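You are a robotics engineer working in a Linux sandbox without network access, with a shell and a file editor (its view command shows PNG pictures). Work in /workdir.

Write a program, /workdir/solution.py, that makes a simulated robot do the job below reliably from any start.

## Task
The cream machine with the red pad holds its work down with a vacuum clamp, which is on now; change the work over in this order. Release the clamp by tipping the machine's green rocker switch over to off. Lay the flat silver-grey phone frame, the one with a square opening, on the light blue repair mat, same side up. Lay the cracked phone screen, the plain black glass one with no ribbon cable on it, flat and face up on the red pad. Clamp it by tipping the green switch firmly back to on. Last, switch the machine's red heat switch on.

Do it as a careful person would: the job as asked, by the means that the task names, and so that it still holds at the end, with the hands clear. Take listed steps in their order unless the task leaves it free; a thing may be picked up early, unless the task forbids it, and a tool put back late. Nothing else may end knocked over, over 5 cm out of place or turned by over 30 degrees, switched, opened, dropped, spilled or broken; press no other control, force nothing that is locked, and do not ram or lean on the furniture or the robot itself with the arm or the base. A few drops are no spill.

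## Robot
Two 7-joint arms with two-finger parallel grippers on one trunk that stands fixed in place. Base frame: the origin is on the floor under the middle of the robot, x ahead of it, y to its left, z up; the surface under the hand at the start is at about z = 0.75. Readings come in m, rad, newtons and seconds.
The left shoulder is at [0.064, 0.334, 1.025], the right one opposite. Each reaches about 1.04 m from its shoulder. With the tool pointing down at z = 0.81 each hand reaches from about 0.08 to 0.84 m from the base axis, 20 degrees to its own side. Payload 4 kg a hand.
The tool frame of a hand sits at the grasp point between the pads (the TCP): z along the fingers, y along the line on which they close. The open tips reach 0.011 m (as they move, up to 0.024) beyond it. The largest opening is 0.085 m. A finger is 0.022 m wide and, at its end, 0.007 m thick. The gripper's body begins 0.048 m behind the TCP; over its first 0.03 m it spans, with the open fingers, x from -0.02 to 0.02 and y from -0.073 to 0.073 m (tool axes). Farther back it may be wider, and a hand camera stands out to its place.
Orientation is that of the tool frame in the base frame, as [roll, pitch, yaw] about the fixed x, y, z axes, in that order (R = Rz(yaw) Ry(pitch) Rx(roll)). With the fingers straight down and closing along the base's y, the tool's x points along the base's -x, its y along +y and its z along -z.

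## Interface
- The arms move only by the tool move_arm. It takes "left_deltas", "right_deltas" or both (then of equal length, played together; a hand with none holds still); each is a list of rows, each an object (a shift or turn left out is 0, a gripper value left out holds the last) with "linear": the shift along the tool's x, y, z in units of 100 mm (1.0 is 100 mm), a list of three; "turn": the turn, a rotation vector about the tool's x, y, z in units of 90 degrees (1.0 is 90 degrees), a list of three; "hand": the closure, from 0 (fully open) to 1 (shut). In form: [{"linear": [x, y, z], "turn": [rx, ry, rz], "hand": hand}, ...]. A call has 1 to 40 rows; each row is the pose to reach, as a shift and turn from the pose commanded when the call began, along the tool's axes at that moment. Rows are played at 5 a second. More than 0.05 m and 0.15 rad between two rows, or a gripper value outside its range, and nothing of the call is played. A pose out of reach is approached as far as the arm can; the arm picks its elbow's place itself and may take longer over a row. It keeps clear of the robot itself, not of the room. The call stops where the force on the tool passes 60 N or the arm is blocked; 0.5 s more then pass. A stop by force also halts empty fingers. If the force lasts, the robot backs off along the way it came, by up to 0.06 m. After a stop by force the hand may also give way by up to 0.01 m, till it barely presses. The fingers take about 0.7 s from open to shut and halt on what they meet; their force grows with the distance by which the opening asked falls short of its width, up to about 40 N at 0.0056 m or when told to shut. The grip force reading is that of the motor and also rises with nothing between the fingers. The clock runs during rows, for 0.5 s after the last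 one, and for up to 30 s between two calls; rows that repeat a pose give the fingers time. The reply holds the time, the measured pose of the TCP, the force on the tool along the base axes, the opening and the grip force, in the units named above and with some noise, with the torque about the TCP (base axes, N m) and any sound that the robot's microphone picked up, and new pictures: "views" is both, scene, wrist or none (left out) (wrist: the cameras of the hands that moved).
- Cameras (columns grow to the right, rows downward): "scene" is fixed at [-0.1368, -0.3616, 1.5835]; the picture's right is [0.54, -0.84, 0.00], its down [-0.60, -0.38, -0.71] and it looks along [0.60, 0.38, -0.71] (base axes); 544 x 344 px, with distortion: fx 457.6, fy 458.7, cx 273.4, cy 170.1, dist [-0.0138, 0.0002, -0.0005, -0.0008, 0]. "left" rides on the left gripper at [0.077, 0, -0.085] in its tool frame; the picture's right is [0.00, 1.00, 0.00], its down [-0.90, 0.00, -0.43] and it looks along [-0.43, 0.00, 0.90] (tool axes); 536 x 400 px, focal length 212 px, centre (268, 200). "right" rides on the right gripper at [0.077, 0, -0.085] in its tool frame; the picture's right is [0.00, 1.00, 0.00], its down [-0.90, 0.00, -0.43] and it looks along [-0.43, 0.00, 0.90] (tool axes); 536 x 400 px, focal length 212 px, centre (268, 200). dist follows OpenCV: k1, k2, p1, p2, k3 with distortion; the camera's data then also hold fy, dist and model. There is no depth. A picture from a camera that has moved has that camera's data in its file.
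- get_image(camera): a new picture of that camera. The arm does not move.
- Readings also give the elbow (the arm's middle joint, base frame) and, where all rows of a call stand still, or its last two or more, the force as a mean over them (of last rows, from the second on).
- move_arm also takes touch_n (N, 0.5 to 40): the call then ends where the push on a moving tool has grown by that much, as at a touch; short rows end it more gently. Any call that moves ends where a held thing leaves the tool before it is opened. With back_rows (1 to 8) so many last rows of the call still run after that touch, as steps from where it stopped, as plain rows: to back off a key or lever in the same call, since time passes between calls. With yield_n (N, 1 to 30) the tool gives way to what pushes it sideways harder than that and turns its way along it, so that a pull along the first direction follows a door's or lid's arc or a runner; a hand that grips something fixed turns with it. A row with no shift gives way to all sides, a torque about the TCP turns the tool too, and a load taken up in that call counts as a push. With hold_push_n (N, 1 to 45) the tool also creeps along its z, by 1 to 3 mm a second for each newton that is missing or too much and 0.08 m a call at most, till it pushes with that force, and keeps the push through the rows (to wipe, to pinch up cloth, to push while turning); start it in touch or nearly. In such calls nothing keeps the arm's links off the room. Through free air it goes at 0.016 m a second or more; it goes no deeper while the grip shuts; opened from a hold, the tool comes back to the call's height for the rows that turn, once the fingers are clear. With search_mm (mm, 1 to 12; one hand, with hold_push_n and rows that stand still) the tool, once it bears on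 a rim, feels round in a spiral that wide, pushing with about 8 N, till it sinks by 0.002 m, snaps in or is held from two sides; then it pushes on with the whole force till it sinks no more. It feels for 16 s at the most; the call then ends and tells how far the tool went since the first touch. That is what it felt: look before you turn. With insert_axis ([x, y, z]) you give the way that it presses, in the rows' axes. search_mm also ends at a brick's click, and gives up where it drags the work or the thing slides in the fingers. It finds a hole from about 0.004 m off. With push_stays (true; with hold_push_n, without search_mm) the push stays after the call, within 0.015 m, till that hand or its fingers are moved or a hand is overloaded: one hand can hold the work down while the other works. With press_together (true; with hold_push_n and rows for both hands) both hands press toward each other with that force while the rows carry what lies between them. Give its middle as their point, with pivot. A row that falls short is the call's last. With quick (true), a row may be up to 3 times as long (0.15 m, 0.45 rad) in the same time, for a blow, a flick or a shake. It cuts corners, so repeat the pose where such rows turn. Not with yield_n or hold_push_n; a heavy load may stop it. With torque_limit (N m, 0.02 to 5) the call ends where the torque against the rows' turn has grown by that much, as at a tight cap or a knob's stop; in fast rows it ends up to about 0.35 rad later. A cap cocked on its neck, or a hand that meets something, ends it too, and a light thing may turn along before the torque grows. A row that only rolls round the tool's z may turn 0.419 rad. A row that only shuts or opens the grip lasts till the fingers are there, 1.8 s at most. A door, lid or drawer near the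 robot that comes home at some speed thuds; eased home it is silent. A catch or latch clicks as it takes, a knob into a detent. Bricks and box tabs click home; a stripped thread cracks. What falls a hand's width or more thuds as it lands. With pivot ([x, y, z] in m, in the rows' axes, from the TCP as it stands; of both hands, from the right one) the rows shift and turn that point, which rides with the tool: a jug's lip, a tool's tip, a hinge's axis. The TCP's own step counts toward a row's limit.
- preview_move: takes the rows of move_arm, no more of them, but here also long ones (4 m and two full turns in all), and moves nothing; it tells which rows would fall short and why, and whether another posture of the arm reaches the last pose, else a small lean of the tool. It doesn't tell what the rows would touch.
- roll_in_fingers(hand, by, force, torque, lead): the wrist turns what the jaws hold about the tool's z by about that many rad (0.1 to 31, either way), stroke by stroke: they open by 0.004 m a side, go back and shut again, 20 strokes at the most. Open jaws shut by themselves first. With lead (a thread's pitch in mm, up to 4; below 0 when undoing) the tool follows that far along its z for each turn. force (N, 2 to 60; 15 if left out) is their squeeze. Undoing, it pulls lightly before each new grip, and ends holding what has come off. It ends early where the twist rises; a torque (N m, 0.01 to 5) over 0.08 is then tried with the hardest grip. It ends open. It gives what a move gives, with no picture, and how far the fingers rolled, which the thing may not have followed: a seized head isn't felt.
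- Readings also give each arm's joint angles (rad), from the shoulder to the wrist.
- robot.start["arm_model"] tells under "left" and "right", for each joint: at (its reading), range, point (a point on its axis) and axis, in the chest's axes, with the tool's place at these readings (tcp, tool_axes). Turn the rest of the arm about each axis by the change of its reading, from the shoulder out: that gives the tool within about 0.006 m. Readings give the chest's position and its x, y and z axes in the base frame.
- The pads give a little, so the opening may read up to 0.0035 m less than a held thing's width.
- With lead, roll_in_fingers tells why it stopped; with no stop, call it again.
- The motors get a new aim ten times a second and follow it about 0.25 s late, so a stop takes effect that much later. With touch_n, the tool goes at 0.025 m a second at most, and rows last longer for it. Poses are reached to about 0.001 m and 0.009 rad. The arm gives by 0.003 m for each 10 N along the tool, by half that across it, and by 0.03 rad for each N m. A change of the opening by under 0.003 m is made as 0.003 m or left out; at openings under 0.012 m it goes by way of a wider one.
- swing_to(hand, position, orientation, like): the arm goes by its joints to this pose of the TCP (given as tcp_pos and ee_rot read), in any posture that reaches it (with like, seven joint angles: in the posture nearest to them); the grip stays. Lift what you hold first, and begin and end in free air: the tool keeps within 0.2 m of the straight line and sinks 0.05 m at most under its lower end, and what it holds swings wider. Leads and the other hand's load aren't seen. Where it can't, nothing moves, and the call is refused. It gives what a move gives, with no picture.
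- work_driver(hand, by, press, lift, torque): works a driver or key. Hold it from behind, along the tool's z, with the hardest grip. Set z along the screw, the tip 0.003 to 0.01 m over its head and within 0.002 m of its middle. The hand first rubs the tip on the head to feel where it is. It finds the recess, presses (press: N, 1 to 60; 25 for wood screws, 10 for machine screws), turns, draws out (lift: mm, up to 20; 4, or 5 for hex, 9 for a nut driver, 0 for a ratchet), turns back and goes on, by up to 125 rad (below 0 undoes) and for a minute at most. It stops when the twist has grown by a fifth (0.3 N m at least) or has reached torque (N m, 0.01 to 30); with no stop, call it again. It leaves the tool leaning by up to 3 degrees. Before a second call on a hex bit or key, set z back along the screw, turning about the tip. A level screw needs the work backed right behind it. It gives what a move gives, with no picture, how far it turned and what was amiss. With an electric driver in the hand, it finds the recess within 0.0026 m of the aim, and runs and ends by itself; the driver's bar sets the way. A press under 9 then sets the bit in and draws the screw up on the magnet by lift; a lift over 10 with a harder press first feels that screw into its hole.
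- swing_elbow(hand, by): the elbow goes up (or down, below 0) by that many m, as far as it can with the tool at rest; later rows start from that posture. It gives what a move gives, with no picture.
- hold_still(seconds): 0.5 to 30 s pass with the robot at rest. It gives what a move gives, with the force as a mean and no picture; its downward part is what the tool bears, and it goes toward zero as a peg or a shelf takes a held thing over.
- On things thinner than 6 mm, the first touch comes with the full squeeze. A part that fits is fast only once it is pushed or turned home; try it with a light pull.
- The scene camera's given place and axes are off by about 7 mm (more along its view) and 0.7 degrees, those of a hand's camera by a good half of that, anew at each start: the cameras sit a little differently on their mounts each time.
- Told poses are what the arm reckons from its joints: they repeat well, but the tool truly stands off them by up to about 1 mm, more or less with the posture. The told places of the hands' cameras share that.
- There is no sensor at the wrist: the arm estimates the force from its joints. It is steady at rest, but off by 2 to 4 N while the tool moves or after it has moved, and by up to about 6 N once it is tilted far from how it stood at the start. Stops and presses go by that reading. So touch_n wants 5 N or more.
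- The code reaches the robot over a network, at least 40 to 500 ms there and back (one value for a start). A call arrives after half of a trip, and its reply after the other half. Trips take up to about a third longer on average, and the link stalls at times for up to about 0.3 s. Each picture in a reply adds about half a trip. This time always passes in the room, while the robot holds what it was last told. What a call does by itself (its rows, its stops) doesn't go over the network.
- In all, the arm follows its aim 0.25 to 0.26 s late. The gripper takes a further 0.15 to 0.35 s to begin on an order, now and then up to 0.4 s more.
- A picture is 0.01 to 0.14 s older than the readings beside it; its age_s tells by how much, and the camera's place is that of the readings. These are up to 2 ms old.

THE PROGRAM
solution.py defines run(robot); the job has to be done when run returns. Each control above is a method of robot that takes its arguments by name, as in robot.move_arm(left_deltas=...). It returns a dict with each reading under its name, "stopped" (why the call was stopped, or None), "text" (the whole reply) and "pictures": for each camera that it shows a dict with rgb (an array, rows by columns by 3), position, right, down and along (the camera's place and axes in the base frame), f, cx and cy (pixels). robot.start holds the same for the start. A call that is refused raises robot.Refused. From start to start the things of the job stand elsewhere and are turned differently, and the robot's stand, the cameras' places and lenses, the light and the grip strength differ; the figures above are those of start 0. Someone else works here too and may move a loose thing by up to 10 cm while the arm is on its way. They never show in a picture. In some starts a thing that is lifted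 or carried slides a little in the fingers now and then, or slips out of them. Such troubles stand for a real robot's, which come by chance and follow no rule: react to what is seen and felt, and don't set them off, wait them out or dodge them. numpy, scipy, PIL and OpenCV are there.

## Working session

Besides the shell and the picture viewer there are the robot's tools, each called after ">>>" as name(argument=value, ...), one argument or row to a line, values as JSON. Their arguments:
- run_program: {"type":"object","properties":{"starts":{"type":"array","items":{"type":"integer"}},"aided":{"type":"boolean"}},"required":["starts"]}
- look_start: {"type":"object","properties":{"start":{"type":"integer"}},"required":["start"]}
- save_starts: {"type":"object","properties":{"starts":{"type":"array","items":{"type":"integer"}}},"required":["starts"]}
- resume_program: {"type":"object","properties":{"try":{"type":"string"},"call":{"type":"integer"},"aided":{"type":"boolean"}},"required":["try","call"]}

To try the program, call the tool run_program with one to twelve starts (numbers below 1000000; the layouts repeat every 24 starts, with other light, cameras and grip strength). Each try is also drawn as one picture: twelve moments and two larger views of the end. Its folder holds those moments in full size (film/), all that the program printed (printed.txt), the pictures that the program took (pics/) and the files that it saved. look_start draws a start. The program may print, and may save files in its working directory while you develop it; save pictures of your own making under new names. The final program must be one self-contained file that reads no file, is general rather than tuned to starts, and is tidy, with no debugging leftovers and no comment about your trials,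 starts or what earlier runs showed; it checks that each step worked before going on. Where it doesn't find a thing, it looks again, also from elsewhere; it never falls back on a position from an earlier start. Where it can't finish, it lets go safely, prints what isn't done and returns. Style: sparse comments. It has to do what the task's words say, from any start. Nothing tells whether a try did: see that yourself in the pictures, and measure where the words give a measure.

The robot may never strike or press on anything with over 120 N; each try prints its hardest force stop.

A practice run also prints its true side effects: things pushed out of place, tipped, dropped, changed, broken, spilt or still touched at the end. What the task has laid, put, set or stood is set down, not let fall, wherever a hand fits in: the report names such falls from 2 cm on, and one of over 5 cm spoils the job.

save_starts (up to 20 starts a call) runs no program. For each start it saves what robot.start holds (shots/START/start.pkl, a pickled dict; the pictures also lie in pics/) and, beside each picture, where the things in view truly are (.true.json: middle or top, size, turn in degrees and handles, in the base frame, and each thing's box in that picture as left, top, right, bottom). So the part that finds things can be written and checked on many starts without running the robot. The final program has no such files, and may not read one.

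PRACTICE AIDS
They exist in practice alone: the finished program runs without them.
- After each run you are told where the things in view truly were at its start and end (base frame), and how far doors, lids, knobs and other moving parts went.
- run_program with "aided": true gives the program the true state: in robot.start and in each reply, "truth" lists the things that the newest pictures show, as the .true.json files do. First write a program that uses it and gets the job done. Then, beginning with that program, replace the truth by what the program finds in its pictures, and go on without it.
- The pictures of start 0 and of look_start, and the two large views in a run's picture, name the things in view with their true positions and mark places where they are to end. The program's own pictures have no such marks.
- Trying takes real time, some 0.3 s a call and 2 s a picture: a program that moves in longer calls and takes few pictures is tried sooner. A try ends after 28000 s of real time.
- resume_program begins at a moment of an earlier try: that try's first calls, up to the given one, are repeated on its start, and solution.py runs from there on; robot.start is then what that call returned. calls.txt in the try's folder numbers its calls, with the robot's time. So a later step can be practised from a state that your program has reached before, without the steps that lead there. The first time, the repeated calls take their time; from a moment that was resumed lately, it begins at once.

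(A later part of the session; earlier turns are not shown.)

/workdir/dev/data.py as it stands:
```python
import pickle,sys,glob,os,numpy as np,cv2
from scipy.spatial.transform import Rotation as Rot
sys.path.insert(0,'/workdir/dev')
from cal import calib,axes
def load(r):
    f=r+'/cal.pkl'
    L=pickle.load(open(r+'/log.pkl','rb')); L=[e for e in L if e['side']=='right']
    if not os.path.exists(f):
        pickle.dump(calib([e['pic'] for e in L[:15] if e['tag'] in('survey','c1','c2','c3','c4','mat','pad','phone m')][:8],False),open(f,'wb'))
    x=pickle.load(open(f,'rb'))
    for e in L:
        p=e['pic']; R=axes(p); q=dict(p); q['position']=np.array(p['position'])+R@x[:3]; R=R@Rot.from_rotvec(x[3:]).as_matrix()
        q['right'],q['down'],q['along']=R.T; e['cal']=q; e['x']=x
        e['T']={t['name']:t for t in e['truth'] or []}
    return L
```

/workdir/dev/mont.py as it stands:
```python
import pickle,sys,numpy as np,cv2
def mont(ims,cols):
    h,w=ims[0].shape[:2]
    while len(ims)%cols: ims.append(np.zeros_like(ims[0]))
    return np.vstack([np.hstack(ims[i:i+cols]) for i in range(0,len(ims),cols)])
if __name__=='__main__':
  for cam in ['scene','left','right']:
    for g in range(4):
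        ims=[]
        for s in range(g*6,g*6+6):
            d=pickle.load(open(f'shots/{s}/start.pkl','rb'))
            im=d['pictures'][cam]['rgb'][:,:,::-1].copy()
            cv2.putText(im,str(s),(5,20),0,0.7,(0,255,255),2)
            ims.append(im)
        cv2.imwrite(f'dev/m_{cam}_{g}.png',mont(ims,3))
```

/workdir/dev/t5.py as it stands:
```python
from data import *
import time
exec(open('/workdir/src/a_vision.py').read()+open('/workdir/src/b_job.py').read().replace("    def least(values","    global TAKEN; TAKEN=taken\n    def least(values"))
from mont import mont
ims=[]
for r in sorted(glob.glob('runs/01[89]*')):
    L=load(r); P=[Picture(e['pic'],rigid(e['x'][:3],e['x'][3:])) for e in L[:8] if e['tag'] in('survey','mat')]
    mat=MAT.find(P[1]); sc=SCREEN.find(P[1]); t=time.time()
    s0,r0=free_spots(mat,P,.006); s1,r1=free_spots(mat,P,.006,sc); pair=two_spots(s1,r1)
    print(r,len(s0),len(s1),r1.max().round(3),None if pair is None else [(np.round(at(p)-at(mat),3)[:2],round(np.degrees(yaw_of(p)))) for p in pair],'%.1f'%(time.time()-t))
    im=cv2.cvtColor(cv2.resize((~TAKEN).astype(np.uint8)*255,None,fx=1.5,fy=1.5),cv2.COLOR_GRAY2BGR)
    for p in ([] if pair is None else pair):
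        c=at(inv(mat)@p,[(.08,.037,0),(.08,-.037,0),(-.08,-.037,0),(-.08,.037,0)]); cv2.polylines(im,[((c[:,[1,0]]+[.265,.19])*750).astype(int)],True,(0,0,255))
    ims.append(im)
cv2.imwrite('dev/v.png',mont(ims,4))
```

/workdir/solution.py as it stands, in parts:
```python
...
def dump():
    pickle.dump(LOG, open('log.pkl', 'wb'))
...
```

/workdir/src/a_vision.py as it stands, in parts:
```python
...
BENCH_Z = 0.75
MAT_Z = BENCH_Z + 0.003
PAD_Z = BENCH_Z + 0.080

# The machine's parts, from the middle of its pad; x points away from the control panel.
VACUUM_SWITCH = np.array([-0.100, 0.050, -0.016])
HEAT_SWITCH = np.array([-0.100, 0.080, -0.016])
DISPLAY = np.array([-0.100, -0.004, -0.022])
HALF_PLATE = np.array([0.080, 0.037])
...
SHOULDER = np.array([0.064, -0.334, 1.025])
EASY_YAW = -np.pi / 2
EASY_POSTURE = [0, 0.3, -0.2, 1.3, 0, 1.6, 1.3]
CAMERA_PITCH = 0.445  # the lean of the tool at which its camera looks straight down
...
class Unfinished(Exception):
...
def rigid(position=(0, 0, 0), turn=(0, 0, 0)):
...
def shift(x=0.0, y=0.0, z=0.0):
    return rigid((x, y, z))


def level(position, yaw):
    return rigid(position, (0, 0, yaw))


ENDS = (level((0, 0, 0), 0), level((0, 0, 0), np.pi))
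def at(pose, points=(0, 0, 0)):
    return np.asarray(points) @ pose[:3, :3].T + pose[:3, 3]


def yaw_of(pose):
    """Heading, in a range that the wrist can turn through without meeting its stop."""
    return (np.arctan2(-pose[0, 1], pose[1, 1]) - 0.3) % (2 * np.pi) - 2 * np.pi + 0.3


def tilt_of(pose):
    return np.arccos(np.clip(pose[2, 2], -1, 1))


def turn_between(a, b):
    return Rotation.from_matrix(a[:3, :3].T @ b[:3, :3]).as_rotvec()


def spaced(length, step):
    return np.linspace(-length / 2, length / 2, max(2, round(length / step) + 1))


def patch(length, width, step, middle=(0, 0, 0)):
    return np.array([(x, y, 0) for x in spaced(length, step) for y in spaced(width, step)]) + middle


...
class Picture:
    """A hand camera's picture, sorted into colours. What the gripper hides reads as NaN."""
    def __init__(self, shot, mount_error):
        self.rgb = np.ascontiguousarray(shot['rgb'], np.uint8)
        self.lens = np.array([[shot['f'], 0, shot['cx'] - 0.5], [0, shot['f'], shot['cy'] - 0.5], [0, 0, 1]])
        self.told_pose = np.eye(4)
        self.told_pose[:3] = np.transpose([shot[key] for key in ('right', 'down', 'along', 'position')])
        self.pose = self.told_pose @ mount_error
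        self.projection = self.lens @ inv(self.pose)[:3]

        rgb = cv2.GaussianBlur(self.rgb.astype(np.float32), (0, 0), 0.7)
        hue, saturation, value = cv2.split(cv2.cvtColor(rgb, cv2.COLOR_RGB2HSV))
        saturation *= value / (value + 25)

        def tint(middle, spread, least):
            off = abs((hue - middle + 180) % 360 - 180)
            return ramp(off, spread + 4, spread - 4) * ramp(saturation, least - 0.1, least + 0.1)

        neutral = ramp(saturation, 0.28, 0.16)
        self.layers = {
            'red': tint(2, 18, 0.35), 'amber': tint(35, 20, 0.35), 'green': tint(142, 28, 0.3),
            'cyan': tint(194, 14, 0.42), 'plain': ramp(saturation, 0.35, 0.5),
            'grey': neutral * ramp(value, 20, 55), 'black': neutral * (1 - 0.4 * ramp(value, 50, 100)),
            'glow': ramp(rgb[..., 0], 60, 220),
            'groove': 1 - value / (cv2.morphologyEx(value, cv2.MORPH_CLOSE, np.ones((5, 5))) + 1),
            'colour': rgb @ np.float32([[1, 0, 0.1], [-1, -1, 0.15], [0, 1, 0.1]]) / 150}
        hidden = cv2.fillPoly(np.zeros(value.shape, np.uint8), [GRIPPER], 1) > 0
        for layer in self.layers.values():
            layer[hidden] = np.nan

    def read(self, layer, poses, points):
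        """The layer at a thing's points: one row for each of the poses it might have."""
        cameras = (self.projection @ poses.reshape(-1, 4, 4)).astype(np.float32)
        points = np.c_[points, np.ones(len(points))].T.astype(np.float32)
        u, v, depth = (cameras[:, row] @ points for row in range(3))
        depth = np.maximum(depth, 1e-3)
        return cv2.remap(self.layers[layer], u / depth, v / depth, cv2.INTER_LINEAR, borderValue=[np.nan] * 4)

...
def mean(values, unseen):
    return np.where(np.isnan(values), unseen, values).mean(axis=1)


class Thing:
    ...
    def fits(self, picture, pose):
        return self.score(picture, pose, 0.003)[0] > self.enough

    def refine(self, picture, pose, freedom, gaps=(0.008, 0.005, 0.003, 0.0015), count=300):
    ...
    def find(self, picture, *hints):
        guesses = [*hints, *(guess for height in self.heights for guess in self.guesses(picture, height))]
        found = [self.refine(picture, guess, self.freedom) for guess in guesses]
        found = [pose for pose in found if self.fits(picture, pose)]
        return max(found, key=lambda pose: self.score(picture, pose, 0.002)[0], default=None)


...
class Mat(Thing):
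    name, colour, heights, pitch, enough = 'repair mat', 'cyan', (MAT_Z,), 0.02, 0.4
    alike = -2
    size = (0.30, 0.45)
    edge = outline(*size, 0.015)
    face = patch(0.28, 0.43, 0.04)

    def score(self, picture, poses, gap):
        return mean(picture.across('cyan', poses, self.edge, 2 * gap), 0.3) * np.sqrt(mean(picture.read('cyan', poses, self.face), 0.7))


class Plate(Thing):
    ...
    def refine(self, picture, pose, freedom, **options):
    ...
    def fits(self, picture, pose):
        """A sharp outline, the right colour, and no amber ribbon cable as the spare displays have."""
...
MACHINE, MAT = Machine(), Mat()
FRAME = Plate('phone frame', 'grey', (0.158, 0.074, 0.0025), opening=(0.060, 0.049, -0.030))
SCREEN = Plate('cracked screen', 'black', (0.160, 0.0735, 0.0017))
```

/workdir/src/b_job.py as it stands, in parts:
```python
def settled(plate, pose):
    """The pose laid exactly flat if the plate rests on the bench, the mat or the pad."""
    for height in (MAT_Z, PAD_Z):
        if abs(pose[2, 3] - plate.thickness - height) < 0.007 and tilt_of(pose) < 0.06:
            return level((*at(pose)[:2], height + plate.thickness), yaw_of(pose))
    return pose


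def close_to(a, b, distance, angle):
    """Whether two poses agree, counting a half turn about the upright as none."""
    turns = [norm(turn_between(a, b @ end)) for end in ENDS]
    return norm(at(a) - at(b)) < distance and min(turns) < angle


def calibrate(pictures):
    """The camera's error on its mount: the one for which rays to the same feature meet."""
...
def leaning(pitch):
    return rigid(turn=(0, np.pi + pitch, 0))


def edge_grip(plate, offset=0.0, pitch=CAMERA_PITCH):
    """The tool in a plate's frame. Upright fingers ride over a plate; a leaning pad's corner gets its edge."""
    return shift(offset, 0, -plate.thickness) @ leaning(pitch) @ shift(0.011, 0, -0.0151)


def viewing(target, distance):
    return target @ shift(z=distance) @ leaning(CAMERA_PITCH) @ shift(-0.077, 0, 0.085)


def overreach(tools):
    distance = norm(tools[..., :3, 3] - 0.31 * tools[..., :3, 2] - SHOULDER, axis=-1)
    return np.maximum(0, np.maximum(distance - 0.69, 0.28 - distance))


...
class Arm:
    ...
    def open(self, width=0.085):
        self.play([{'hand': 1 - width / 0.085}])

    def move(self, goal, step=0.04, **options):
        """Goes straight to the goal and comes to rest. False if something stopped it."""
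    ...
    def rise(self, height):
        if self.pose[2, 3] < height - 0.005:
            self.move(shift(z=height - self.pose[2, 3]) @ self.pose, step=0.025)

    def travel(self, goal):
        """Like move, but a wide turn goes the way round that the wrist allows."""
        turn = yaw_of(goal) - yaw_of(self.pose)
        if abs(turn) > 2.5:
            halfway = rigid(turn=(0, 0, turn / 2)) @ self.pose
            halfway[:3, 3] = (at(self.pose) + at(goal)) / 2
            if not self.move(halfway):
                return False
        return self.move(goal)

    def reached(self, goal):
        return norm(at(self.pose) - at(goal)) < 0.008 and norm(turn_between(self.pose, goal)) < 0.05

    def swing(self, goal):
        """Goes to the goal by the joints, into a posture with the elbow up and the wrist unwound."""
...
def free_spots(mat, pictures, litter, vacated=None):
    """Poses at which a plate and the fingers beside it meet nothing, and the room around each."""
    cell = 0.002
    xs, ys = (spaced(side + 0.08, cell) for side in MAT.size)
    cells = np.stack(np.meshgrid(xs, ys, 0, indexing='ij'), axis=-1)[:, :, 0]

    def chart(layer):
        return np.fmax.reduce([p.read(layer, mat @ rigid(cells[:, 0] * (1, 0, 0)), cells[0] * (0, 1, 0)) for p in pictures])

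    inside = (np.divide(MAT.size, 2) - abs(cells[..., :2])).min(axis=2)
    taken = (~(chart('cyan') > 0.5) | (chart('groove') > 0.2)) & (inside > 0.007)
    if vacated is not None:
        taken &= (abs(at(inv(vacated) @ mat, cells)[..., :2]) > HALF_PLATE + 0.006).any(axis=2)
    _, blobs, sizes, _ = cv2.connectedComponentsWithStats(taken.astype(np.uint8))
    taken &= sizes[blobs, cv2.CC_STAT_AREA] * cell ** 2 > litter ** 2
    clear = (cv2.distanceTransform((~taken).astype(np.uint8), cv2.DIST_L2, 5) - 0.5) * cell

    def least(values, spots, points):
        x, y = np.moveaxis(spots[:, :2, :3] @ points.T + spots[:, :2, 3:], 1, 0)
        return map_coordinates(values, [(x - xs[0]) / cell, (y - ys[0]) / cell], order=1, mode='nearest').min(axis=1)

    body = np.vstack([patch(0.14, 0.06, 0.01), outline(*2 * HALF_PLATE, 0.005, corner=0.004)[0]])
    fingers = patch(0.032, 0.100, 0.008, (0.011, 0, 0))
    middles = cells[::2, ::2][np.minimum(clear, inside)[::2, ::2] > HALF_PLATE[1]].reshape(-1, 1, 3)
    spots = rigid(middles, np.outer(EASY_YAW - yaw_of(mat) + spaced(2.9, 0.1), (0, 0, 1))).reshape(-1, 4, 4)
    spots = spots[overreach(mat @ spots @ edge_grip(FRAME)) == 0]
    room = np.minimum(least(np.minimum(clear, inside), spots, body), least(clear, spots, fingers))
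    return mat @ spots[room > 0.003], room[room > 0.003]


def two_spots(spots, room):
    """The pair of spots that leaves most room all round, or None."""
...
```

View /workdir/dev/v.png

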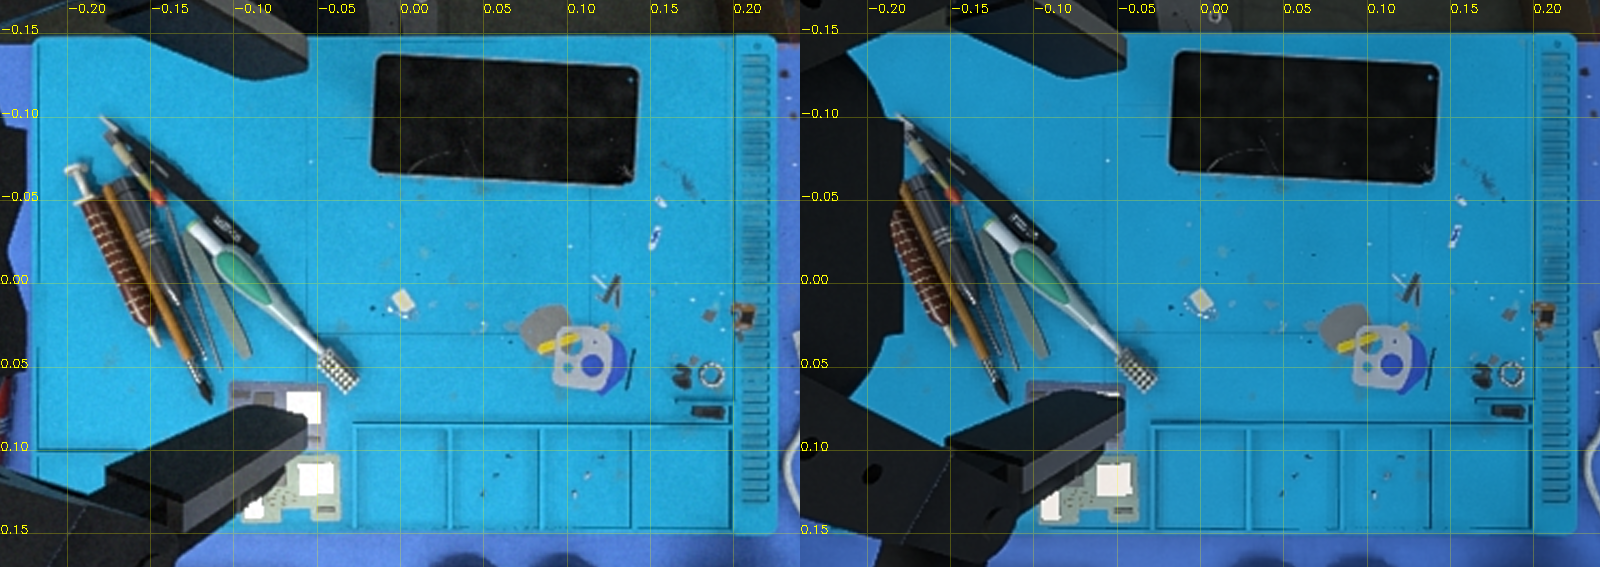

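```bash
cd /workdir && python - <<'EOF'
s=open('src/b_job.py').read()
s=s.replace('''[::2, ::2] > HALF_PLATE[1]].reshape(-1, 1, 3)
    spots = rigid(middles, np.outer(EASY_YAW - yaw_of(mat) + spaced(2.9, 0.1), (0, 0, 1))).reshape(-1, 4, 4)
''','''[::2, ::2] > HALF_PLATE[1]]
    spots = np.concatenate([level(middles, EASY_YAW - yaw_of(mat) + turn) for turn in spaced(2.8, 0.1)])
''')
open('src/b_job.py','w').write(s)
EOF
python dev/t5.py
```

```text
runs/018_start19 0 5302 0.034 [(array([-0.091, -0.044]), -101), (array([-0.072,  0.132]), -101)] 0.8
runs/018_start2 0 4709 0.034 [(array([-0.062, -0.052]), -136), (array([-0.069,  0.108]), -124)] 0.6
runs/019_start16 1 5216 0.035 [(array([-0.098, -0.041]), -96), (array([-0.098,  0.135]), -96)] 0.9
runs/019_start3 0 5783 0.035 [(array([-0.095, -0.044]), -96), (array([-0.064,  0.132]), -96)] 0.8
runs/019_start4 0 5291 0.035 [(array([-0.098, -0.041]), -96), (array([-0.07 ,  0.135]), -96)] 1.5
runs/019_start5 0 5413 0.035 [(array([-0.098, -0.036]), -96), (array([-0.065,  0.135]), -96)] 1.1
runs/019_start6 0 5380 0.035 [(array([-0.098, -0.044]), -96), (array([-0.073,  0.131]), -96)] 1.5
runs/019_start7 0 5456 0.035 [(array([-0.081,  0.133]), -90), (array([-0.102, -0.047]), -90)] 1.1
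```

View /workdir/dev/v.png

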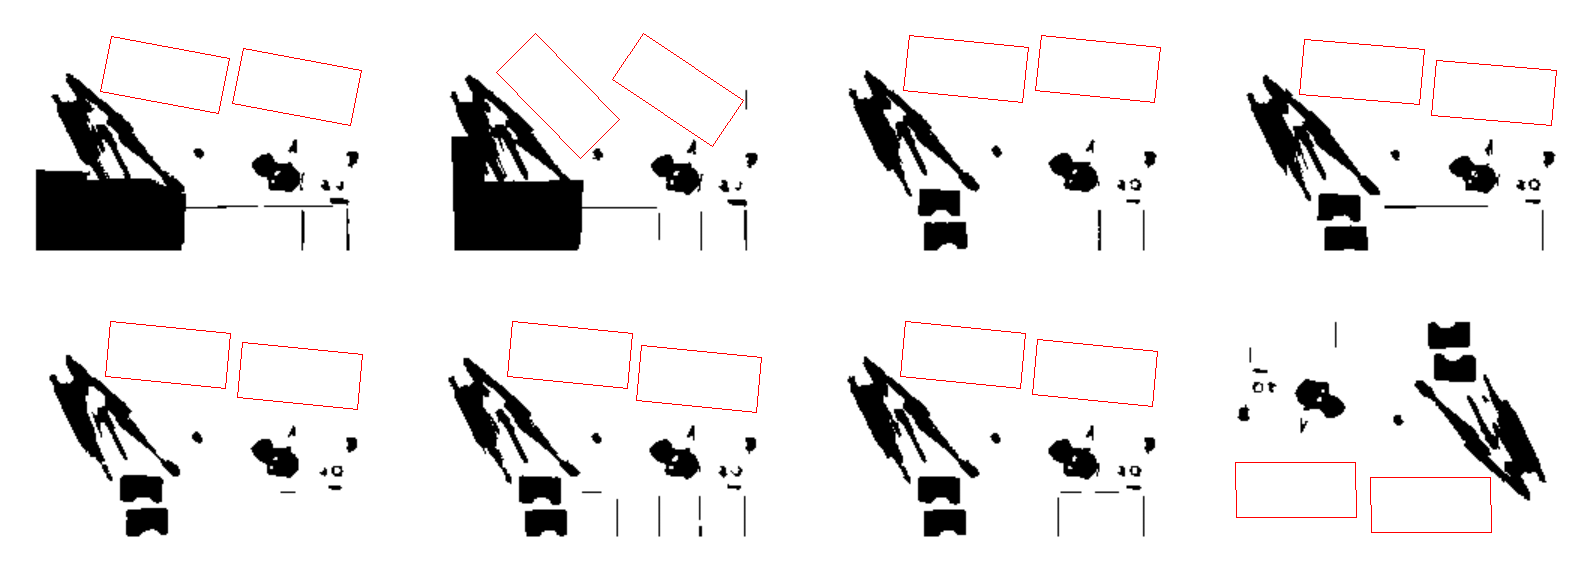

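```bash
cd /workdir && python - <<'EOF'
s=open('src/a_vision.py').read()
s=s.replace("""            'groove': 1 - value / (cv2.morphologyEx(value, cv2.MORPH_CLOSE, np.ones((5, 5))) + 1),
""","")
s=s.replace("""    size = (0.30, 0.45)
""","""    size = (0.30, 0.45)
    flat_to = (0.080, 0.210)  # its trays and its ruler begin here
""")
open('src/a_vision.py','w').write(s)
s=open('src/b_job.py').read()
s=s.replace("""(chart('groove') > 0.2)) & (inside > 0.007)
""","""(chart('glow') > 0.2)) & (inside > 0.007)
    inside = np.minimum(inside, (MAT.flat_to - cells[..., :2]).min(axis=2))
""")
open('src/b_job.py','w').write(s)
s=open('dev/t5.py').read()
s=s.replace("mat=MAT.find(P[1]);","mat=MAT.find(P[1]); mat=mat@ENDS[int(mat[0,0]<0)];").replace('.006','.004')
open('dev/t5.py','w').write(s)
EOF
python dev/t5.py
```

```text
runs/018_start19 0 3753 0.034 [(array([-0.105,  0.12 ]), -90), (array([-0.103, -0.052]), -90)] 1.0
runs/018_start2 0 3837 0.034 [(array([-0.105,  0.12 ]), -90), (array([-0.102, -0.052]), -90)] 1.1
runs/019_start16 0 3556 0.032 [(array([-0.106, -0.053]), -90), (array([-0.098,  0.119]), -90)] 1.1
runs/019_start3 0 4012 0.034 [(array([-0.1  ,  0.121]), -90), (array([-0.099, -0.052]), -90)] 0.5
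runs/019_start4 0 3488 0.031 [(array([-0.106, -0.057]), -90), (array([-0.106,  0.123]), -90)] 0.8
runs/019_start5 0 5468 0.039 [(array([-0.077,  0.119]), -96), (array([-0.106, -0.056]), -90)] 0.9
runs/019_start6 0 4276 0.033 [(array([-0.106, -0.056]), -90), (array([-0.105,  0.124]), -90)] 0.8
runs/019_start7 0 3976 0.035 [(array([-0.106, -0.053]), -90), (array([-0.102,  0.123]), -90)] 0.7
```

View /workdir/dev/v.png

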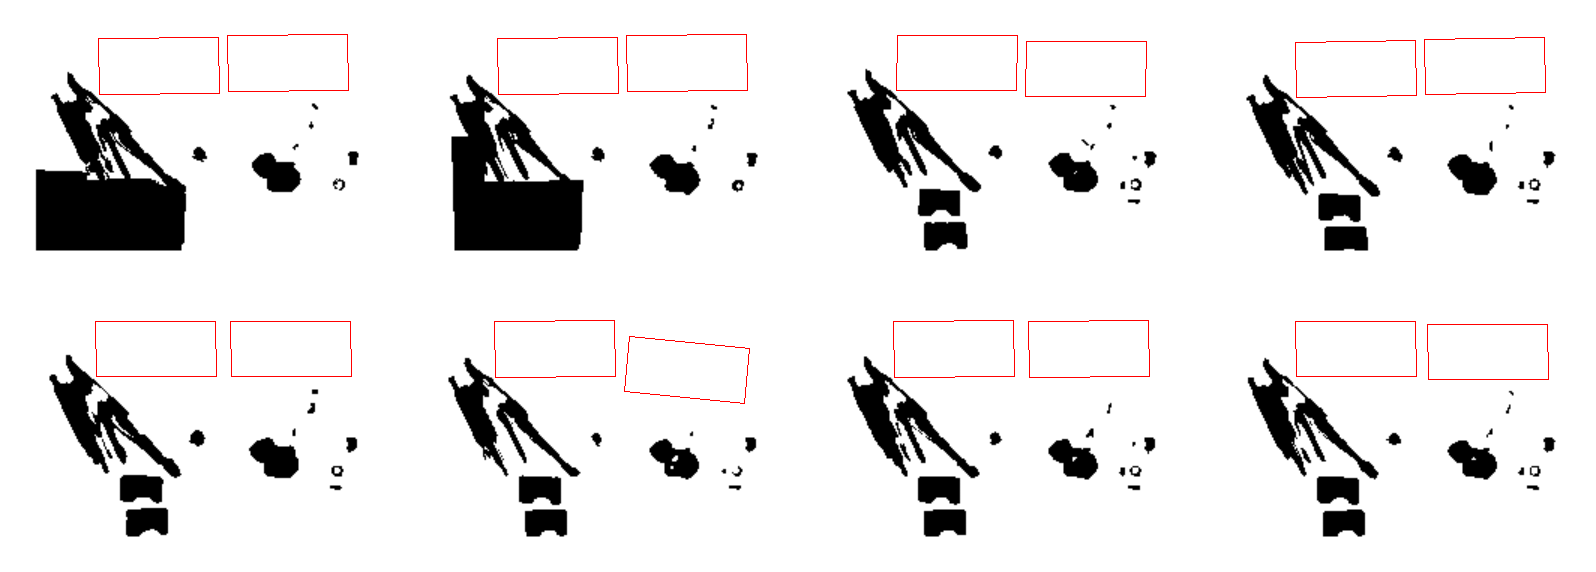

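```bash
cd /workdir && python - <<'EOF'
s=open('src/b_job.py').read()
i=s.index('    def chart(layer)'); j=s.index('    inside = np.minimum(inside')
s=s[:i]+'''    inside = (np.divide(MAT.size, 2) - abs(cells[..., :2])).min(axis=2)
    colours = np.array([p.read('colour', mat @ rigid(cells[:, 0] * (1, 0, 0)), cells[0] * (0, 1, 0)) for p in pictures])
    bare = np.nanmedian(colours[:, inside > 0], axis=(0, 1))
    share = colours @ bare / (bare @ bare)
    odd = (share < 0.55) | (share * norm(bare) < 0.97 * norm(colours, axis=3))
    taken = (odd.any(axis=0) | np.isnan(share).all(axis=0)) & (inside > 0.007)
'''+s[j:].replace("\n\n\n    inside","\n    inside")
s=s.replace("[:, :, 0]\n\n    inside","[:, :, 0]\n    inside")
s+='''

# The job

class Job:
    def __init__(self, robot):
        self.robot = robot
        self.arm = Arm(robot, 'right')
        self.mount_error = np.eye(4)
        self.poses = {}  # where each thing was last seen
        self.holding = False

    # Looking

    def picture(self):
        return Picture(self.robot.get_image(camera='right')['pictures']['right'], self.mount_error)

    def look(self, target, distance):
        """A picture from above the target, or from as near there as the arm comfortably reaches."""
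        view = viewing(target, distance)
        for _ in range(3):
            outward = at(view, (0, 0, -0.31)) - SHOULDER
            view[:2, 3] += outward[:2] / norm(outward[:2]) * overreach(view) * np.sign(0.5 - norm(outward))
        self.arm.rise(SAFE_Z)
        if not (self.arm.travel(view) and self.arm.reached(view)):
            self.arm.rise(SWING_Z)
            self.arm.swing(shift(z=max(0, SWING_Z - view[2, 3])) @ view)
            self.arm.move(view)
        return self.picture()

    def look_down(self, place, height):
        return self.look(level((*place[:2], BENCH_Z), EASY_YAW), height)

    def sightings(self, thing):
        """Where the thing may be: where it was last seen, then what views along the bench show."""
        near = at(self.arm.pose)[:2]
        places = LOOKOUTS
        if thing in self.poses:
            near = at(self.poses[thing])[:2]
            places = [near - (0, 0.04), *LOOKOUTS]
            yield self.poses[thing]
        for height in (0.36, 0.27):
            for place in sorted(places, key=lambda place: norm(place - near)):
                pose = thing.find(self.look_down(place, height))
                if pose is not None:
                    yield pose

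    def locate(self, thing, view_of):
        """Finds the thing and measures it in a picture that is taken squarely on it."""
        for guess in self.sightings(thing):
            for _ in range(3):
                picture = view_of(guess)
                pose = thing.find(picture, guess)
                if pose is None:
                    break
                if close_to(pose, guess, 0.025, 0.25):
                    self.poses[thing] = pose
                    return pose, picture
                guess = pose
        raise Unfinished(f'the {thing.name} was not found')

    def locate_plate(self, plate):
        def view_of(pose):
            return self.look(min((pose @ end for end in ENDS), key=lambda p: self.awkwardness(viewing(p, 0.23))), 0.23)

        self.poses[plate] = settled(plate, self.locate(plate, view_of)[0])
        return self.poses[plate]

    def locate_machine(self):
        return self.locate(MACHINE, lambda machine: self.look_down(at(machine, (-0.045, -0.035, 0)), 0.27))

    def display(self):
        """How the machine's display glows, point by point."""
        machine, picture = self.locate_machine()
        return np.nan_to_num(picture.read('glow', machine, patch(0.014, 0.054, 0.001, DISPLAY))[0])

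    def awkwardness(self, tool):
        return awkwardness(tool, self.poses[MACHINE])

    def get_ready(self):
        Arm(self.robot, 'left').move(LEFT_PARKED)
        self.arm.swing(viewing(level((*LOOKOUTS[0], BENCH_Z), EASY_YAW), 0.44))
        for machine in self.sightings(MACHINE):
            self.poses[MACHINE] = machine
            target = at(machine, (-0.02, 0.10, -0.01))
            pictures = [self.look_down(target + (0, side, 0), 0.33) for side in (-0.09, 0.12)]
            for yaw, lean in ((-0.2, -0.5), (-1.6, 0.5), (-3.0, -0.5), (-1.6, -0.5)):
                pictures.append(self.look(level(target, yaw) @ rigid(turn=(0, lean, 0)), 0.23))
            error = calibrate(pictures)
            if error is not None:
                self.mount_error = error
                return
        raise Unfinished('the hand camera could not be calibrated on the machine')

    # Switches

    def tip(self, switch, on, worked):
        """Presses one end of a rocker with the shut fingertips until the display shows the change."""
        before = self.display()
        for force in (10, 14, 18):
            end = self.poses[MACHINE] @ level(switch + (0.0165 if on else -0.0165, 0, 0), np.pi)
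            press = end @ leaning(0) @ shift(z=-0.024)
            self.arm.open(0)
            if self.arm.travel(shift(z=0.045) @ press) and self.arm.move(shift(z=0.008) @ press, step=0.01):
                self.arm.move(shift(z=-0.012) @ press, step=0.001, touch_n=force)
            self.arm.rise(SAFE_Z + 0.01)
            self.arm.open()
            if worked(before, self.display()):
                return
        raise Unfinished('the display does not show that the switch went over')

    # Plates

    def choose_grip(self, plate, pose, goal, picture):
        """The easiest grip that suits both picking up and laying down, and which way round to lay the plate."""
        options = []
        for offset, pitch, end, flip in itertools.product((0, -0.015, 0.015, -0.03, 0.03), (CAMERA_PITCH, 0.22, 0.7), ENDS, ENDS):
            grip = end @ edge_grip(plate, offset, pitch)
            soles = at(end, np.vstack([patch(0.02, 0.008, 0.004, (offset + 0.008, side, 0)) for side in (-0.046, 0.046)]))
            clutter = 1 - mean(picture.read('plain', pose, soles), 1)[0] if pose[2, 3] < MAT_Z + 0.025 else 0
            cost = (self.awkwardness(pose @ grip) + self.awkwardness(goal @ flip @ grip)
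                    + 30 * abs(offset) + 3 * abs(pitch - CAMERA_PITCH) + 3 * clutter)
            options.append((cost, grip, goal @ flip))
        return min(options, key=lambda option: option[0])[1:]

    def lower(self, goal, direction, beyond):
        """Feels down to the goal and up to so much beyond it. Gives the height over the goal of a touch, or None."""
        height = None
        for force in (5, 7):
            if self.arm.move(rigid(-beyond * direction) @ goal, step=0.001, touch_n=force):
                return None
            height = (at(self.arm.pose) - at(goal)) @ direction
            if height < 0.008 - beyond:
                break
        return height

    def pick(self, plate, pose, grip):
        """Grips the plate by its long edges. False if it has gone from there or the fingers miss it."""
        up = pose[:3, 2]
        if not self.arm.travel(rigid(0.07 * up) @ pose @ grip):
            return False
        if not self.arm.move(rigid(0.012 * up) @ pose @ grip, step=0.01, touch_n=12):
            return False
        picture = self.picture()
        closer = plate.refine(picture, pose, (0.004, 0.004, 0, 0, 0, 0.04))
        if plate.fits(picture, closer):
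            pose = closer
        elif not close_to(pose, self.doubted, 0.005, 0.05):
            self.doubted = pose
            return False
        self.arm.move(rigid(0.004 * up) @ pose @ grip, step=0.005, touch_n=12)
        touch = self.lower(pose @ grip, up, 0.011)
        self.arm.move(rigid((0.006 if touch is None else 0.0025) * up) @ self.arm.pose)
        self.arm.open(0.065)
        self.holding = abs(self.arm.width - plate.width) < 0.004
        return self.holding

    def carry(self, plate, in_hand, goal):
        """Takes the held plate to the goal and sets it down. False if it gets away before that."""
        start = self.arm.pose @ in_hand
        over_mat = all(self.on_mat(plate, pose) for pose in (start, goal))
        height = max(start[2, 3], MAT_Z if over_mat else PAD_Z) + 0.025
        lifted = shift(z=height - start[2, 3]) @ start
        way = [(lifted, 0.02), (shift(z=height - goal[2, 3]) @ goal, 0.03), (shift(z=0.012) @ goal, 0.015)]
        if tilt_of(start) > 0.1:
            way.insert(1, (level(at(lifted), yaw_of(start)), 0.02))
        for pose, step in way:
            arrived = self.arm.travel(pose @ inv(in_hand), step)
            self.poses[plate] = self.arm.pose @ in_hand
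            self.holding = self.arm.width > plate.width - 0.005
            if not self.holding:
                return False
            if not arrived:
                self.let_go()
                return False
            picture = self.picture()
            slid = plate.refine(picture, self.poses[plate], (0.006, 0.001, 0.004, 0.02, 0.1, 0.01))
            if plate.fits(picture, slid):
                in_hand = inv(self.arm.pose) @ slid
        self.lower(goal @ inv(in_hand), goal[:3, 2], 0.006)
        self.poses[plate] = goal
        return self.arm.width > plate.width - 0.005

    def let_go(self):
        """Sets whatever is held down where it is, and lifts the open hand clear."""
        if self.holding:
            self.arm.move(shift(z=BENCH_Z - self.arm.pose[2, 3]) @ self.arm.pose, step=0.003, touch_n=6)
        self.release()

    def release(self):
        self.arm.open()
        self.holding = False
        self.arm.rise(SAFE_Z)

    def lay(self, plate, spot):
        """Lays the plate flat at the spot, and takes it up again until it is seen to lie there."""
        goal = spot @ shift(z=plate.thickness)
        pose = self.locate_plate(plate)
        for _ in range(7):
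            grip, goal = self.choose_grip(plate, pose, goal, self.picture())
            set_down = self.pick(plate, pose, grip) and self.carry(plate, inv(grip), goal)
            self.release()
            pose = self.locate_plate(plate)
            if set_down and close_to(pose, goal, 0.007, 0.07):
                return
        raise Unfinished(f'the {plate.name} does not lie where it should')

    def on_mat(self, plate, pose):
        rim = at(inv(self.poses[MAT]) @ pose, plate.edge[0])
        return bool((abs(rim) < (*np.divide(MAT.size, 2), 0.03)).all())

    def room_for_frame(self):
        """A clear spot on the mat. If there is none, the screen is first moved along the mat to make one."""
        for _ in range(3):
            mat, _ = self.locate(MAT, lambda pose: self.look_down(at(pose) - (0, 0.08, 0), 0.36))
            self.poses[MAT] = mat = mat @ ENDS[int(mat[0, 0] < 0)]
            pictures = [self.look_down(at(mat, (-0.05, side, 0)), 0.25) for side in (-0.14, 0.04)]
            screen = SCREEN.find(pictures[1])
            if screen is not None:
                self.poses[SCREEN] = screen
            for litter in (0.004, 0.010, 0.020):
                spots, room = free_spots(mat, pictures, litter)
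                if len(spots):
                    return spots[room.argmax()]
                screen = self.locate_plate(SCREEN) if screen is None else screen
                pair = two_spots(*free_spots(mat, pictures, litter, screen))
                if pair is not None:
                    self.lay(SCREEN, min(pair, key=lambda spot: norm(at(spot) - at(screen))))
                    break
        raise Unfinished('there is no room for the frame on the mat')

    # The steps

    def release_clamp(self):
        self.get_ready()
        self.tip(VACUUM_SWITCH, False, lambda before, after: not lit(after))

    def lay_frame(self):
        self.lay(FRAME, self.room_for_frame())

    def lay_screen(self):
        self.lay(SCREEN, self.poses[MACHINE] @ level((0, 0, 0), EASY_YAW))

    def clamp(self):
        self.tip(VACUUM_SWITCH, True, lambda before, after: lit(after))

    def switch_heat_on(self):
        self.tip(HEAT_SWITCH, True, lambda before, after: lit(after) and np.corrcoef(before, after)[0, 1] < 0.7)


def lit(display):
    return display.mean() > 0.05


def run(robot):
    job = Job(robot)
    steps = [('release the clamp', job.release_clamp),
             ('lay the frame on the mat', job.lay_frame),
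             ('lay the screen on the pad', job.lay_screen),
             ('clamp the screen', job.clamp),
             ('switch the heat on', job.switch_heat_on)]
    for done, (_, step) in enumerate(steps):
        try:
            step()
        except (Unfinished, robot.Refused) as trouble:
            job.let_go()
            print(f'Stopped: {trouble}. Not done: {", ".join(name for name, _ in steps[done:])}.')
            return
    print('Done: the frame is on the mat, the screen is clamped on the pad and the heat is on.')
'''
s=s.replace("        self.holding = False\n\n    # Looking","        self.holding = False\n        self.doubted = np.eye(4)  # where a last look before gripping did not show the plate\n\n    # Looking")
s=s.replace('''    def travel(self, goal):''','''    def travel(self, goal, step=0.04):''').replace("if not self.move(halfway):","if not self.move(halfway, step):").replace("        return self.move(goal)\n","        return self.move(goal, step)\n")
s=s.replace("Arm(self.robot, 'left').move(LEFT_PARKED)","Arm(self.robot, 'left').move(level(LEFT_PARKED, 0.8) @ leaning(0))")
open('src/b_job.py','w').write(s)
s=open('src/a_vision.py').read()
s=s.replace('''PAD_Z = BENCH_Z + 0.080
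''','''PAD_Z = BENCH_Z + 0.080
SAFE_Z = PAD_Z + 0.043  # the tool passes over the machine from this height on
SWING_Z = 1.02
LOOKOUTS = [np.array((x, y)) for x in (0.40, 0.52) for y in (-0.25, -0.05, 0.13, 0.27, -0.45)]
''').replace("EASY_YAW = ","LEFT_PARKED = (0.33, 0.52, 1.15)\nEASY_YAW = ")
open('src/a_vision.py','w').write(s)
EOF
cat src/a_vision.py src/b_job.py > src/main.py && rm src/a_vision.py src/b_job.py
cat > src/devtail.py <<'EOF'


# ---- development logging only ----
import pickle, time
_OUT = open('out.txt', 'w'); _LOG = []; _S = {'clock': 0, 'truth': {}}
np.set_printoptions(suppress=True, linewidth=200, precision=3)
def _o(*a): print('%6.1f' % _S['clock'], *a, file=_OUT, flush=True)
def _p(T): return 'None' if T is None else '%s y%.1f t%.1f' % (at(T).round(4), np.degrees(yaw_of(T)), np.degrees(tilt_of(T)))
def _t(thing):
    t = _S['truth'].get({'phone frame': 'phone midframe', 'cracked screen': 'cracked phone screen', 'machine': 'separator pad', 'repair mat': 'silicone repair mat'}[thing.name])
    return '' if not t else 'TRUE %s %s %s' % (t.get('centre', t.get('top')), t['yaw'], t.get('tilt'))
def _wrap(owner, name, after):
    get, put = (owner.get, owner.__setitem__) if isinstance(owner, dict) else (lambda n: getattr(owner, n), lambda n, v: setattr(owner, n, v))
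    f = get(name)
    def g(*a, **k):
        r = f(*a, **k); after(r, *a, **k); return r
    put(name, g)
def _note(r, self, reply):
    _S['clock'] = reply['clock']; _S['r'] = reply
    if reply.get('stopped'): _o('  stop', reply['stopped'][:70], at(self.pose).round(4), reply[self.side + '_contact_force'], 'w', self.width)
_wrap(Arm, 'note', _note)
_wrap(Arm, 'swing', lambda r, s, g: _o('swing', _S['r']['right_joint angles']))
def _picture(self):
    r = self.robot.get_image(camera='right')
    _S['truth'] = {t['name']: t for t in r.get('truth') or []}
    _LOG.append(dict(tag='%d' % _S['clock'], side='right', pic=r['pictures']['right'], err=self.mount_error, truth=r.get('truth'), pose=self.arm.pose, q=_S['r']['right_joint angles']))
    return Picture(r['pictures']['right'], self.mount_error)
Job.picture = _picture
_wrap(globals(), 'calibrate', lambda r, p: _o('calib', None if r is None else (at(r) * 1e3, turn_between(np.eye(4), r) * 1e3)))
_wrap(globals(), 'free_spots', lambda r, *a: _o('spots', a[2], len(r[0]), r[1].max() if len(r[1]) else 0))
_wrap(Job, 'locate', lambda r, s, thing, v: _o('located #%d' % (len(_LOG) - 1), thing.name, _p(r[0]), _t(thing)))
def _disp(r, s):
    _o('display %.3f' % r.mean(), '%.2f' % np.corrcoef(r, _S['d'])[0, 1] if 'd' in _S and r.any() and _S['d'].any() else ''); _S['d'] = r
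_wrap(Job, 'display', _disp)
_wrap(Job, 'lower', lambda r, *a, **k: _o('lower', r and round(r * 1e3, 1)))
_wrap(Job, 'choose_grip', lambda r, s, pl, pose, *a: _o('grip', _p(r[0]), 'goal', _p(r[1])))
_wrap(Job, 'pick', lambda r, s, *a: _o('pick', r, s.arm.width, _S['r']['right_grip_force'], _S['r']['right_joint angles']))
_wrap(Job, 'carry', lambda r, s, *a: _o('carry', r, s.arm.width))
def _ref(r, s, picture, pose, freedom, **k):
    if freedom is not s.freedom:
        d = inv(pose) @ r; _o('  refit #%d' % (len(_LOG) - 1), (at(d) * 1e3).round(1), np.degrees(turn_between(pose, r)).round(1), s.fits(picture, r), at(r).round(4), _t(s))
_wrap(Plate, 'refine', _ref)
_run = run
def run(robot):
    try: _run(robot)
    finally: pickle.dump(_LOG, open('log.pkl', 'wb'))
EOF
cat src/main.py src/devtail.py > solution.py; python -m pyflakes src/main.py 2>&1 | head; python -c "import runpy; runpy.run_path('src/main.py')"
```

```text
python3.13: No module named pyflakes
```

>>> run_program(
  starts=[4,16],
  aided=true,
)

```text
start 4: the program ran to its end; ended at 256 s after 148 calls; force stops 0; side effects: none; picture: runs/020_start4/film.png
truly, at the start (base frame, m): vacuum switch middle [0.3, -0.205, 0.811], turned to 9.0 degrees (shut -9.0, open 9.0); phone midframe middle [0.424, -0.229, 0.832], turned -92.0 degrees; silicone repair mat middle [0.397, 0.151, 0.753], turned -90.0 degrees; cracked phone screen middle [0.297, 0.213, 0.754], turned -93.0 degrees; separator pad top [0.4, -0.255, 0.83], turned -90.0 degrees; heat switch middle [0.3, -0.175, 0.811], turned to -9.0 degrees (shut -9.0, open 9.0); glass cleaner spray trigger middle [0.69, -0.125, 0.93], turned to -0.0 degrees (shut 0.0, open 20.0); glass cleaner spray middle [0.66, -0.12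, 0.862], turned 170.0 degrees; test button middle [0.599, 0.015, 0.77], slid to -0.0 (shut 0.0, open 0.003); phone circuit board middle [0.52, 0.084, 0.754], turned -88.0 degrees; battery tester middle [0.634, 0.045, 0.759], turned -90.0 degrees; phone circuit board middle [0.476, 0.076, 0.754], turned -92.0 degrees; star precision screwdriver middle [0.5, -0.095, 0.755], turned -6.0 degrees; phone battery middle [0.65, -0.04, 0.752], turned 2.0 degrees; temperature dial middle [0.299, -0.325, 0.818], turned to 0.0 degrees (shut 0.0, open 270.0); cleaning brush middle [0.408, 0.076, 0.761], turned 45.0 degrees
truly, at the end (base frame, m): vacuum switch middle [0.3, -0.205, 0.811], turned to 9.0 degrees (shut -9.0, open 9.0); phone midframe middle [0.323, 0.102, 0.754], turned -119.0 degrees; silicone repair mat middle [0.397, 0.151, 0.753], turned -90.0 degrees; cracked phone screen middle [0.4, -0.256, 0.831], turned -90.0 degrees; separator pad top [0.4, -0.255, 0.83], turned -90.0 degrees; heat switch middle [0.3, -0.175, 0.811], turned to 9.0 degrees (shut -9.0, open 9.0); temperature dial middle [0.299, -0.325, 0.818], turned to 0.0 degrees (shut 0.0, open 270.0); heated screen separator middle [0.362, -0.255, 0.79], turned -90.0 degrees; curing box lid middle [0.404, -0.55, 0.804], turned to -0.0 degrees (shut 0.0, open 105.0); uv curing box middle [0.376, -0.55, 0.773], turned -90.0 degrees; heated screen separator cord middle [0.561, -0.245, 0.76]; flat precision screwdriver middle [0.505, -0.122, 0.755], turned 3.0 degrees; star precision screwdriver middle [0.5, -0.095, 0.755], turned -6.0 degrees; curing start button middle [0.316, -0.63, 0.798], slid to -0.0 (shut 0.0, open 0.003); flux syringe middle [0.38, -0.017, 0.759], turned 26.0 degrees; small glue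 tube middle [0.327, -0.008, 0.757], turned -142.0 degrees
truly, parts that move: vacuum switch turns from -9 (shut) to 9 (open) degrees: 9 at the start, -9 to 9 on the way, 9 at the end; heat switch turns from -9 (shut) to 9 (open) degrees: -9 at the start, -9 to 9 on the way, 9 at the end; glass cleaner spray trigger turns from 0 (shut) to 20 (open) degrees: -0 at the start, -0 to -0 on the way, -0 at the end; test button slides from 0 (shut) to 3 (open) mm: -0 at the start, -0 to -0 on the way, -0 at the end; temperature dial turns from 0 (shut) to 270 (open) degrees: 0 at the start, 0 to 0 on the way, 0 at the end; flip phone lid turns from 0 (shut) to 160 (open) degrees: -0 at the start, -0 to -0 on the way, -0 at the end; curing box lid turns from 0 (shut) to 105 (open) degrees: -0 at the start, -0 to -0 on the way, -0 at the end; tweezer leaf turns from 0 (shut) to 3 (open) degrees: -0 at the start, -0 to -0 on the way, -0 at the end
Done: the frame is on the mat, the screen is clamped on the pad and the heat is on.

start 16: the program ran to its end; ended at 298 s after 239 calls; force stops 0; side effects: none; picture: runs/020_start16/film.png
truly, at the start (base frame, m): vacuum switch middle [0.35, -0.205, 0.811], turned to 9.0 degrees (shut -9.0, open 9.0); phone midframe middle [0.479, -0.292, 0.832], turned 90.0 degrees; silicone repair mat middle [0.447, 0.152, 0.753], turned -90.0 degrees; cracked phone screen middle [0.347, 0.213, 0.754], turned -93.0 degrees; separator pad top [0.45, -0.255, 0.83], turned -90.0 degrees; heat switch middle [0.35, -0.175, 0.811], turned to -9.0 degrees (shut -9.0, open 9.0); temperature dial middle [0.349, -0.325, 0.818], turned to 0.0 degrees (shut 0.0, open 270.0); heated screen separator middle [0.412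, -0.255, 0.79], turned -90.0 degrees; curing box lid middle [0.454, -0.55, 0.804], turned to -0.0 degrees (shut 0.0, open 105.0); uv curing box middle [0.426, -0.55, 0.773], turned -90.0 degrees; cleaning brush middle [0.458, 0.076, 0.761], turned 45.0 degrees; flux syringe middle [0.43, -0.017, 0.759], turned 26.0 degrees; cross precision screwdriver middle [0.437, 0.01, 0.759], turned 26.0 degrees; flux brush middle [0.452, 0.006, 0.756], turned 26.0 degrees; steel probe middle [0.448, 0.026, 0.755], turned 18.0 degrees; nylon pry stick middle [0.452, 0.04, 0.754], turned 26.0 degrees
truly, at the end (base frame, m): vacuum switch middle [0.35, -0.205, 0.811], turned to -9.0 degrees (shut -9.0, open 9.0); phone midframe middle [0.479, -0.292, 0.832], turned 90.0 degrees; silicone repair mat middle [0.447, 0.152, 0.753], turned -90.0 degrees; cracked phone screen middle [0.345, 0.276, 0.755], turned -90.0 degrees; separator pad top [0.45, -0.255, 0.83], turned -90.0 degrees; heat switch middle [0.35, -0.175, 0.811], turned to -9.0 degrees (shut -9.0, open 9.0); spare phone display middle [0.387, 0.447, 0.761], turned -91.0 degrees; spare phone display middle [0.385, 0.446, 0.758], turned -92.0 degrees; spare phone display middle [0.384, 0.445, 0.755], turned -94.0 degrees; spare phone display middle [0.384, 0.445, 0.752], turned -94.0 degrees; label scrap middle [0.418, 0.304, 0.753], turned -90.0 degrees; sensor flex board middle [0.465, 0.356, 0.755], turned -90.0 degrees; connector bracket middle [0.465, 0.336, 0.753], turned -90.0 degrees; side key middle [0.449, 0.277, 0.754], turned -90.0 degrees; speaker mesh strip middle [0.453, 0.282, 0.753], turned -90.0 degrees; charging plug middle [0.478, 0.399, 0.755], turned 93.0 degrees
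truly, parts that move: vacuum switch turns from -9 (shut) to 9 (open) degrees: 9 at the start, -9 to 9 on the way, -9 at the end; heat switch turns from -9 (shut) to 9 (open) degrees: -9 at the start, -9 to -9 on the way, -9 at the end; temperature dial turns from 0 (shut) to 270 (open) degrees: 0 at the start, 0 to 0 on the way, 0 at the end; curing box lid turns from 0 (shut) to 105 (open) degrees: -0 at the start, -0 to -0 on the way, -0 at the end; curing start button slides from 0 (shut) to 3 (open) mm: -0 at the start, -0 to -0 on the way, -0 at the end; tweezer leaf turns from 0 (shut) to 3 (open) degrees: -0 at the start, -0 to -0 on the way, -0 at the end; glass cleaner spray trigger turns from 0 (shut) to 20 (open) degrees: -0 at the start, -0 to -0 on the way, -0 at the end
Stopped: the phone frame does not lie where it should. Not done: lay the frame on the mat, lay the screen on the pad, clamp the screen, switch the heat on.
```

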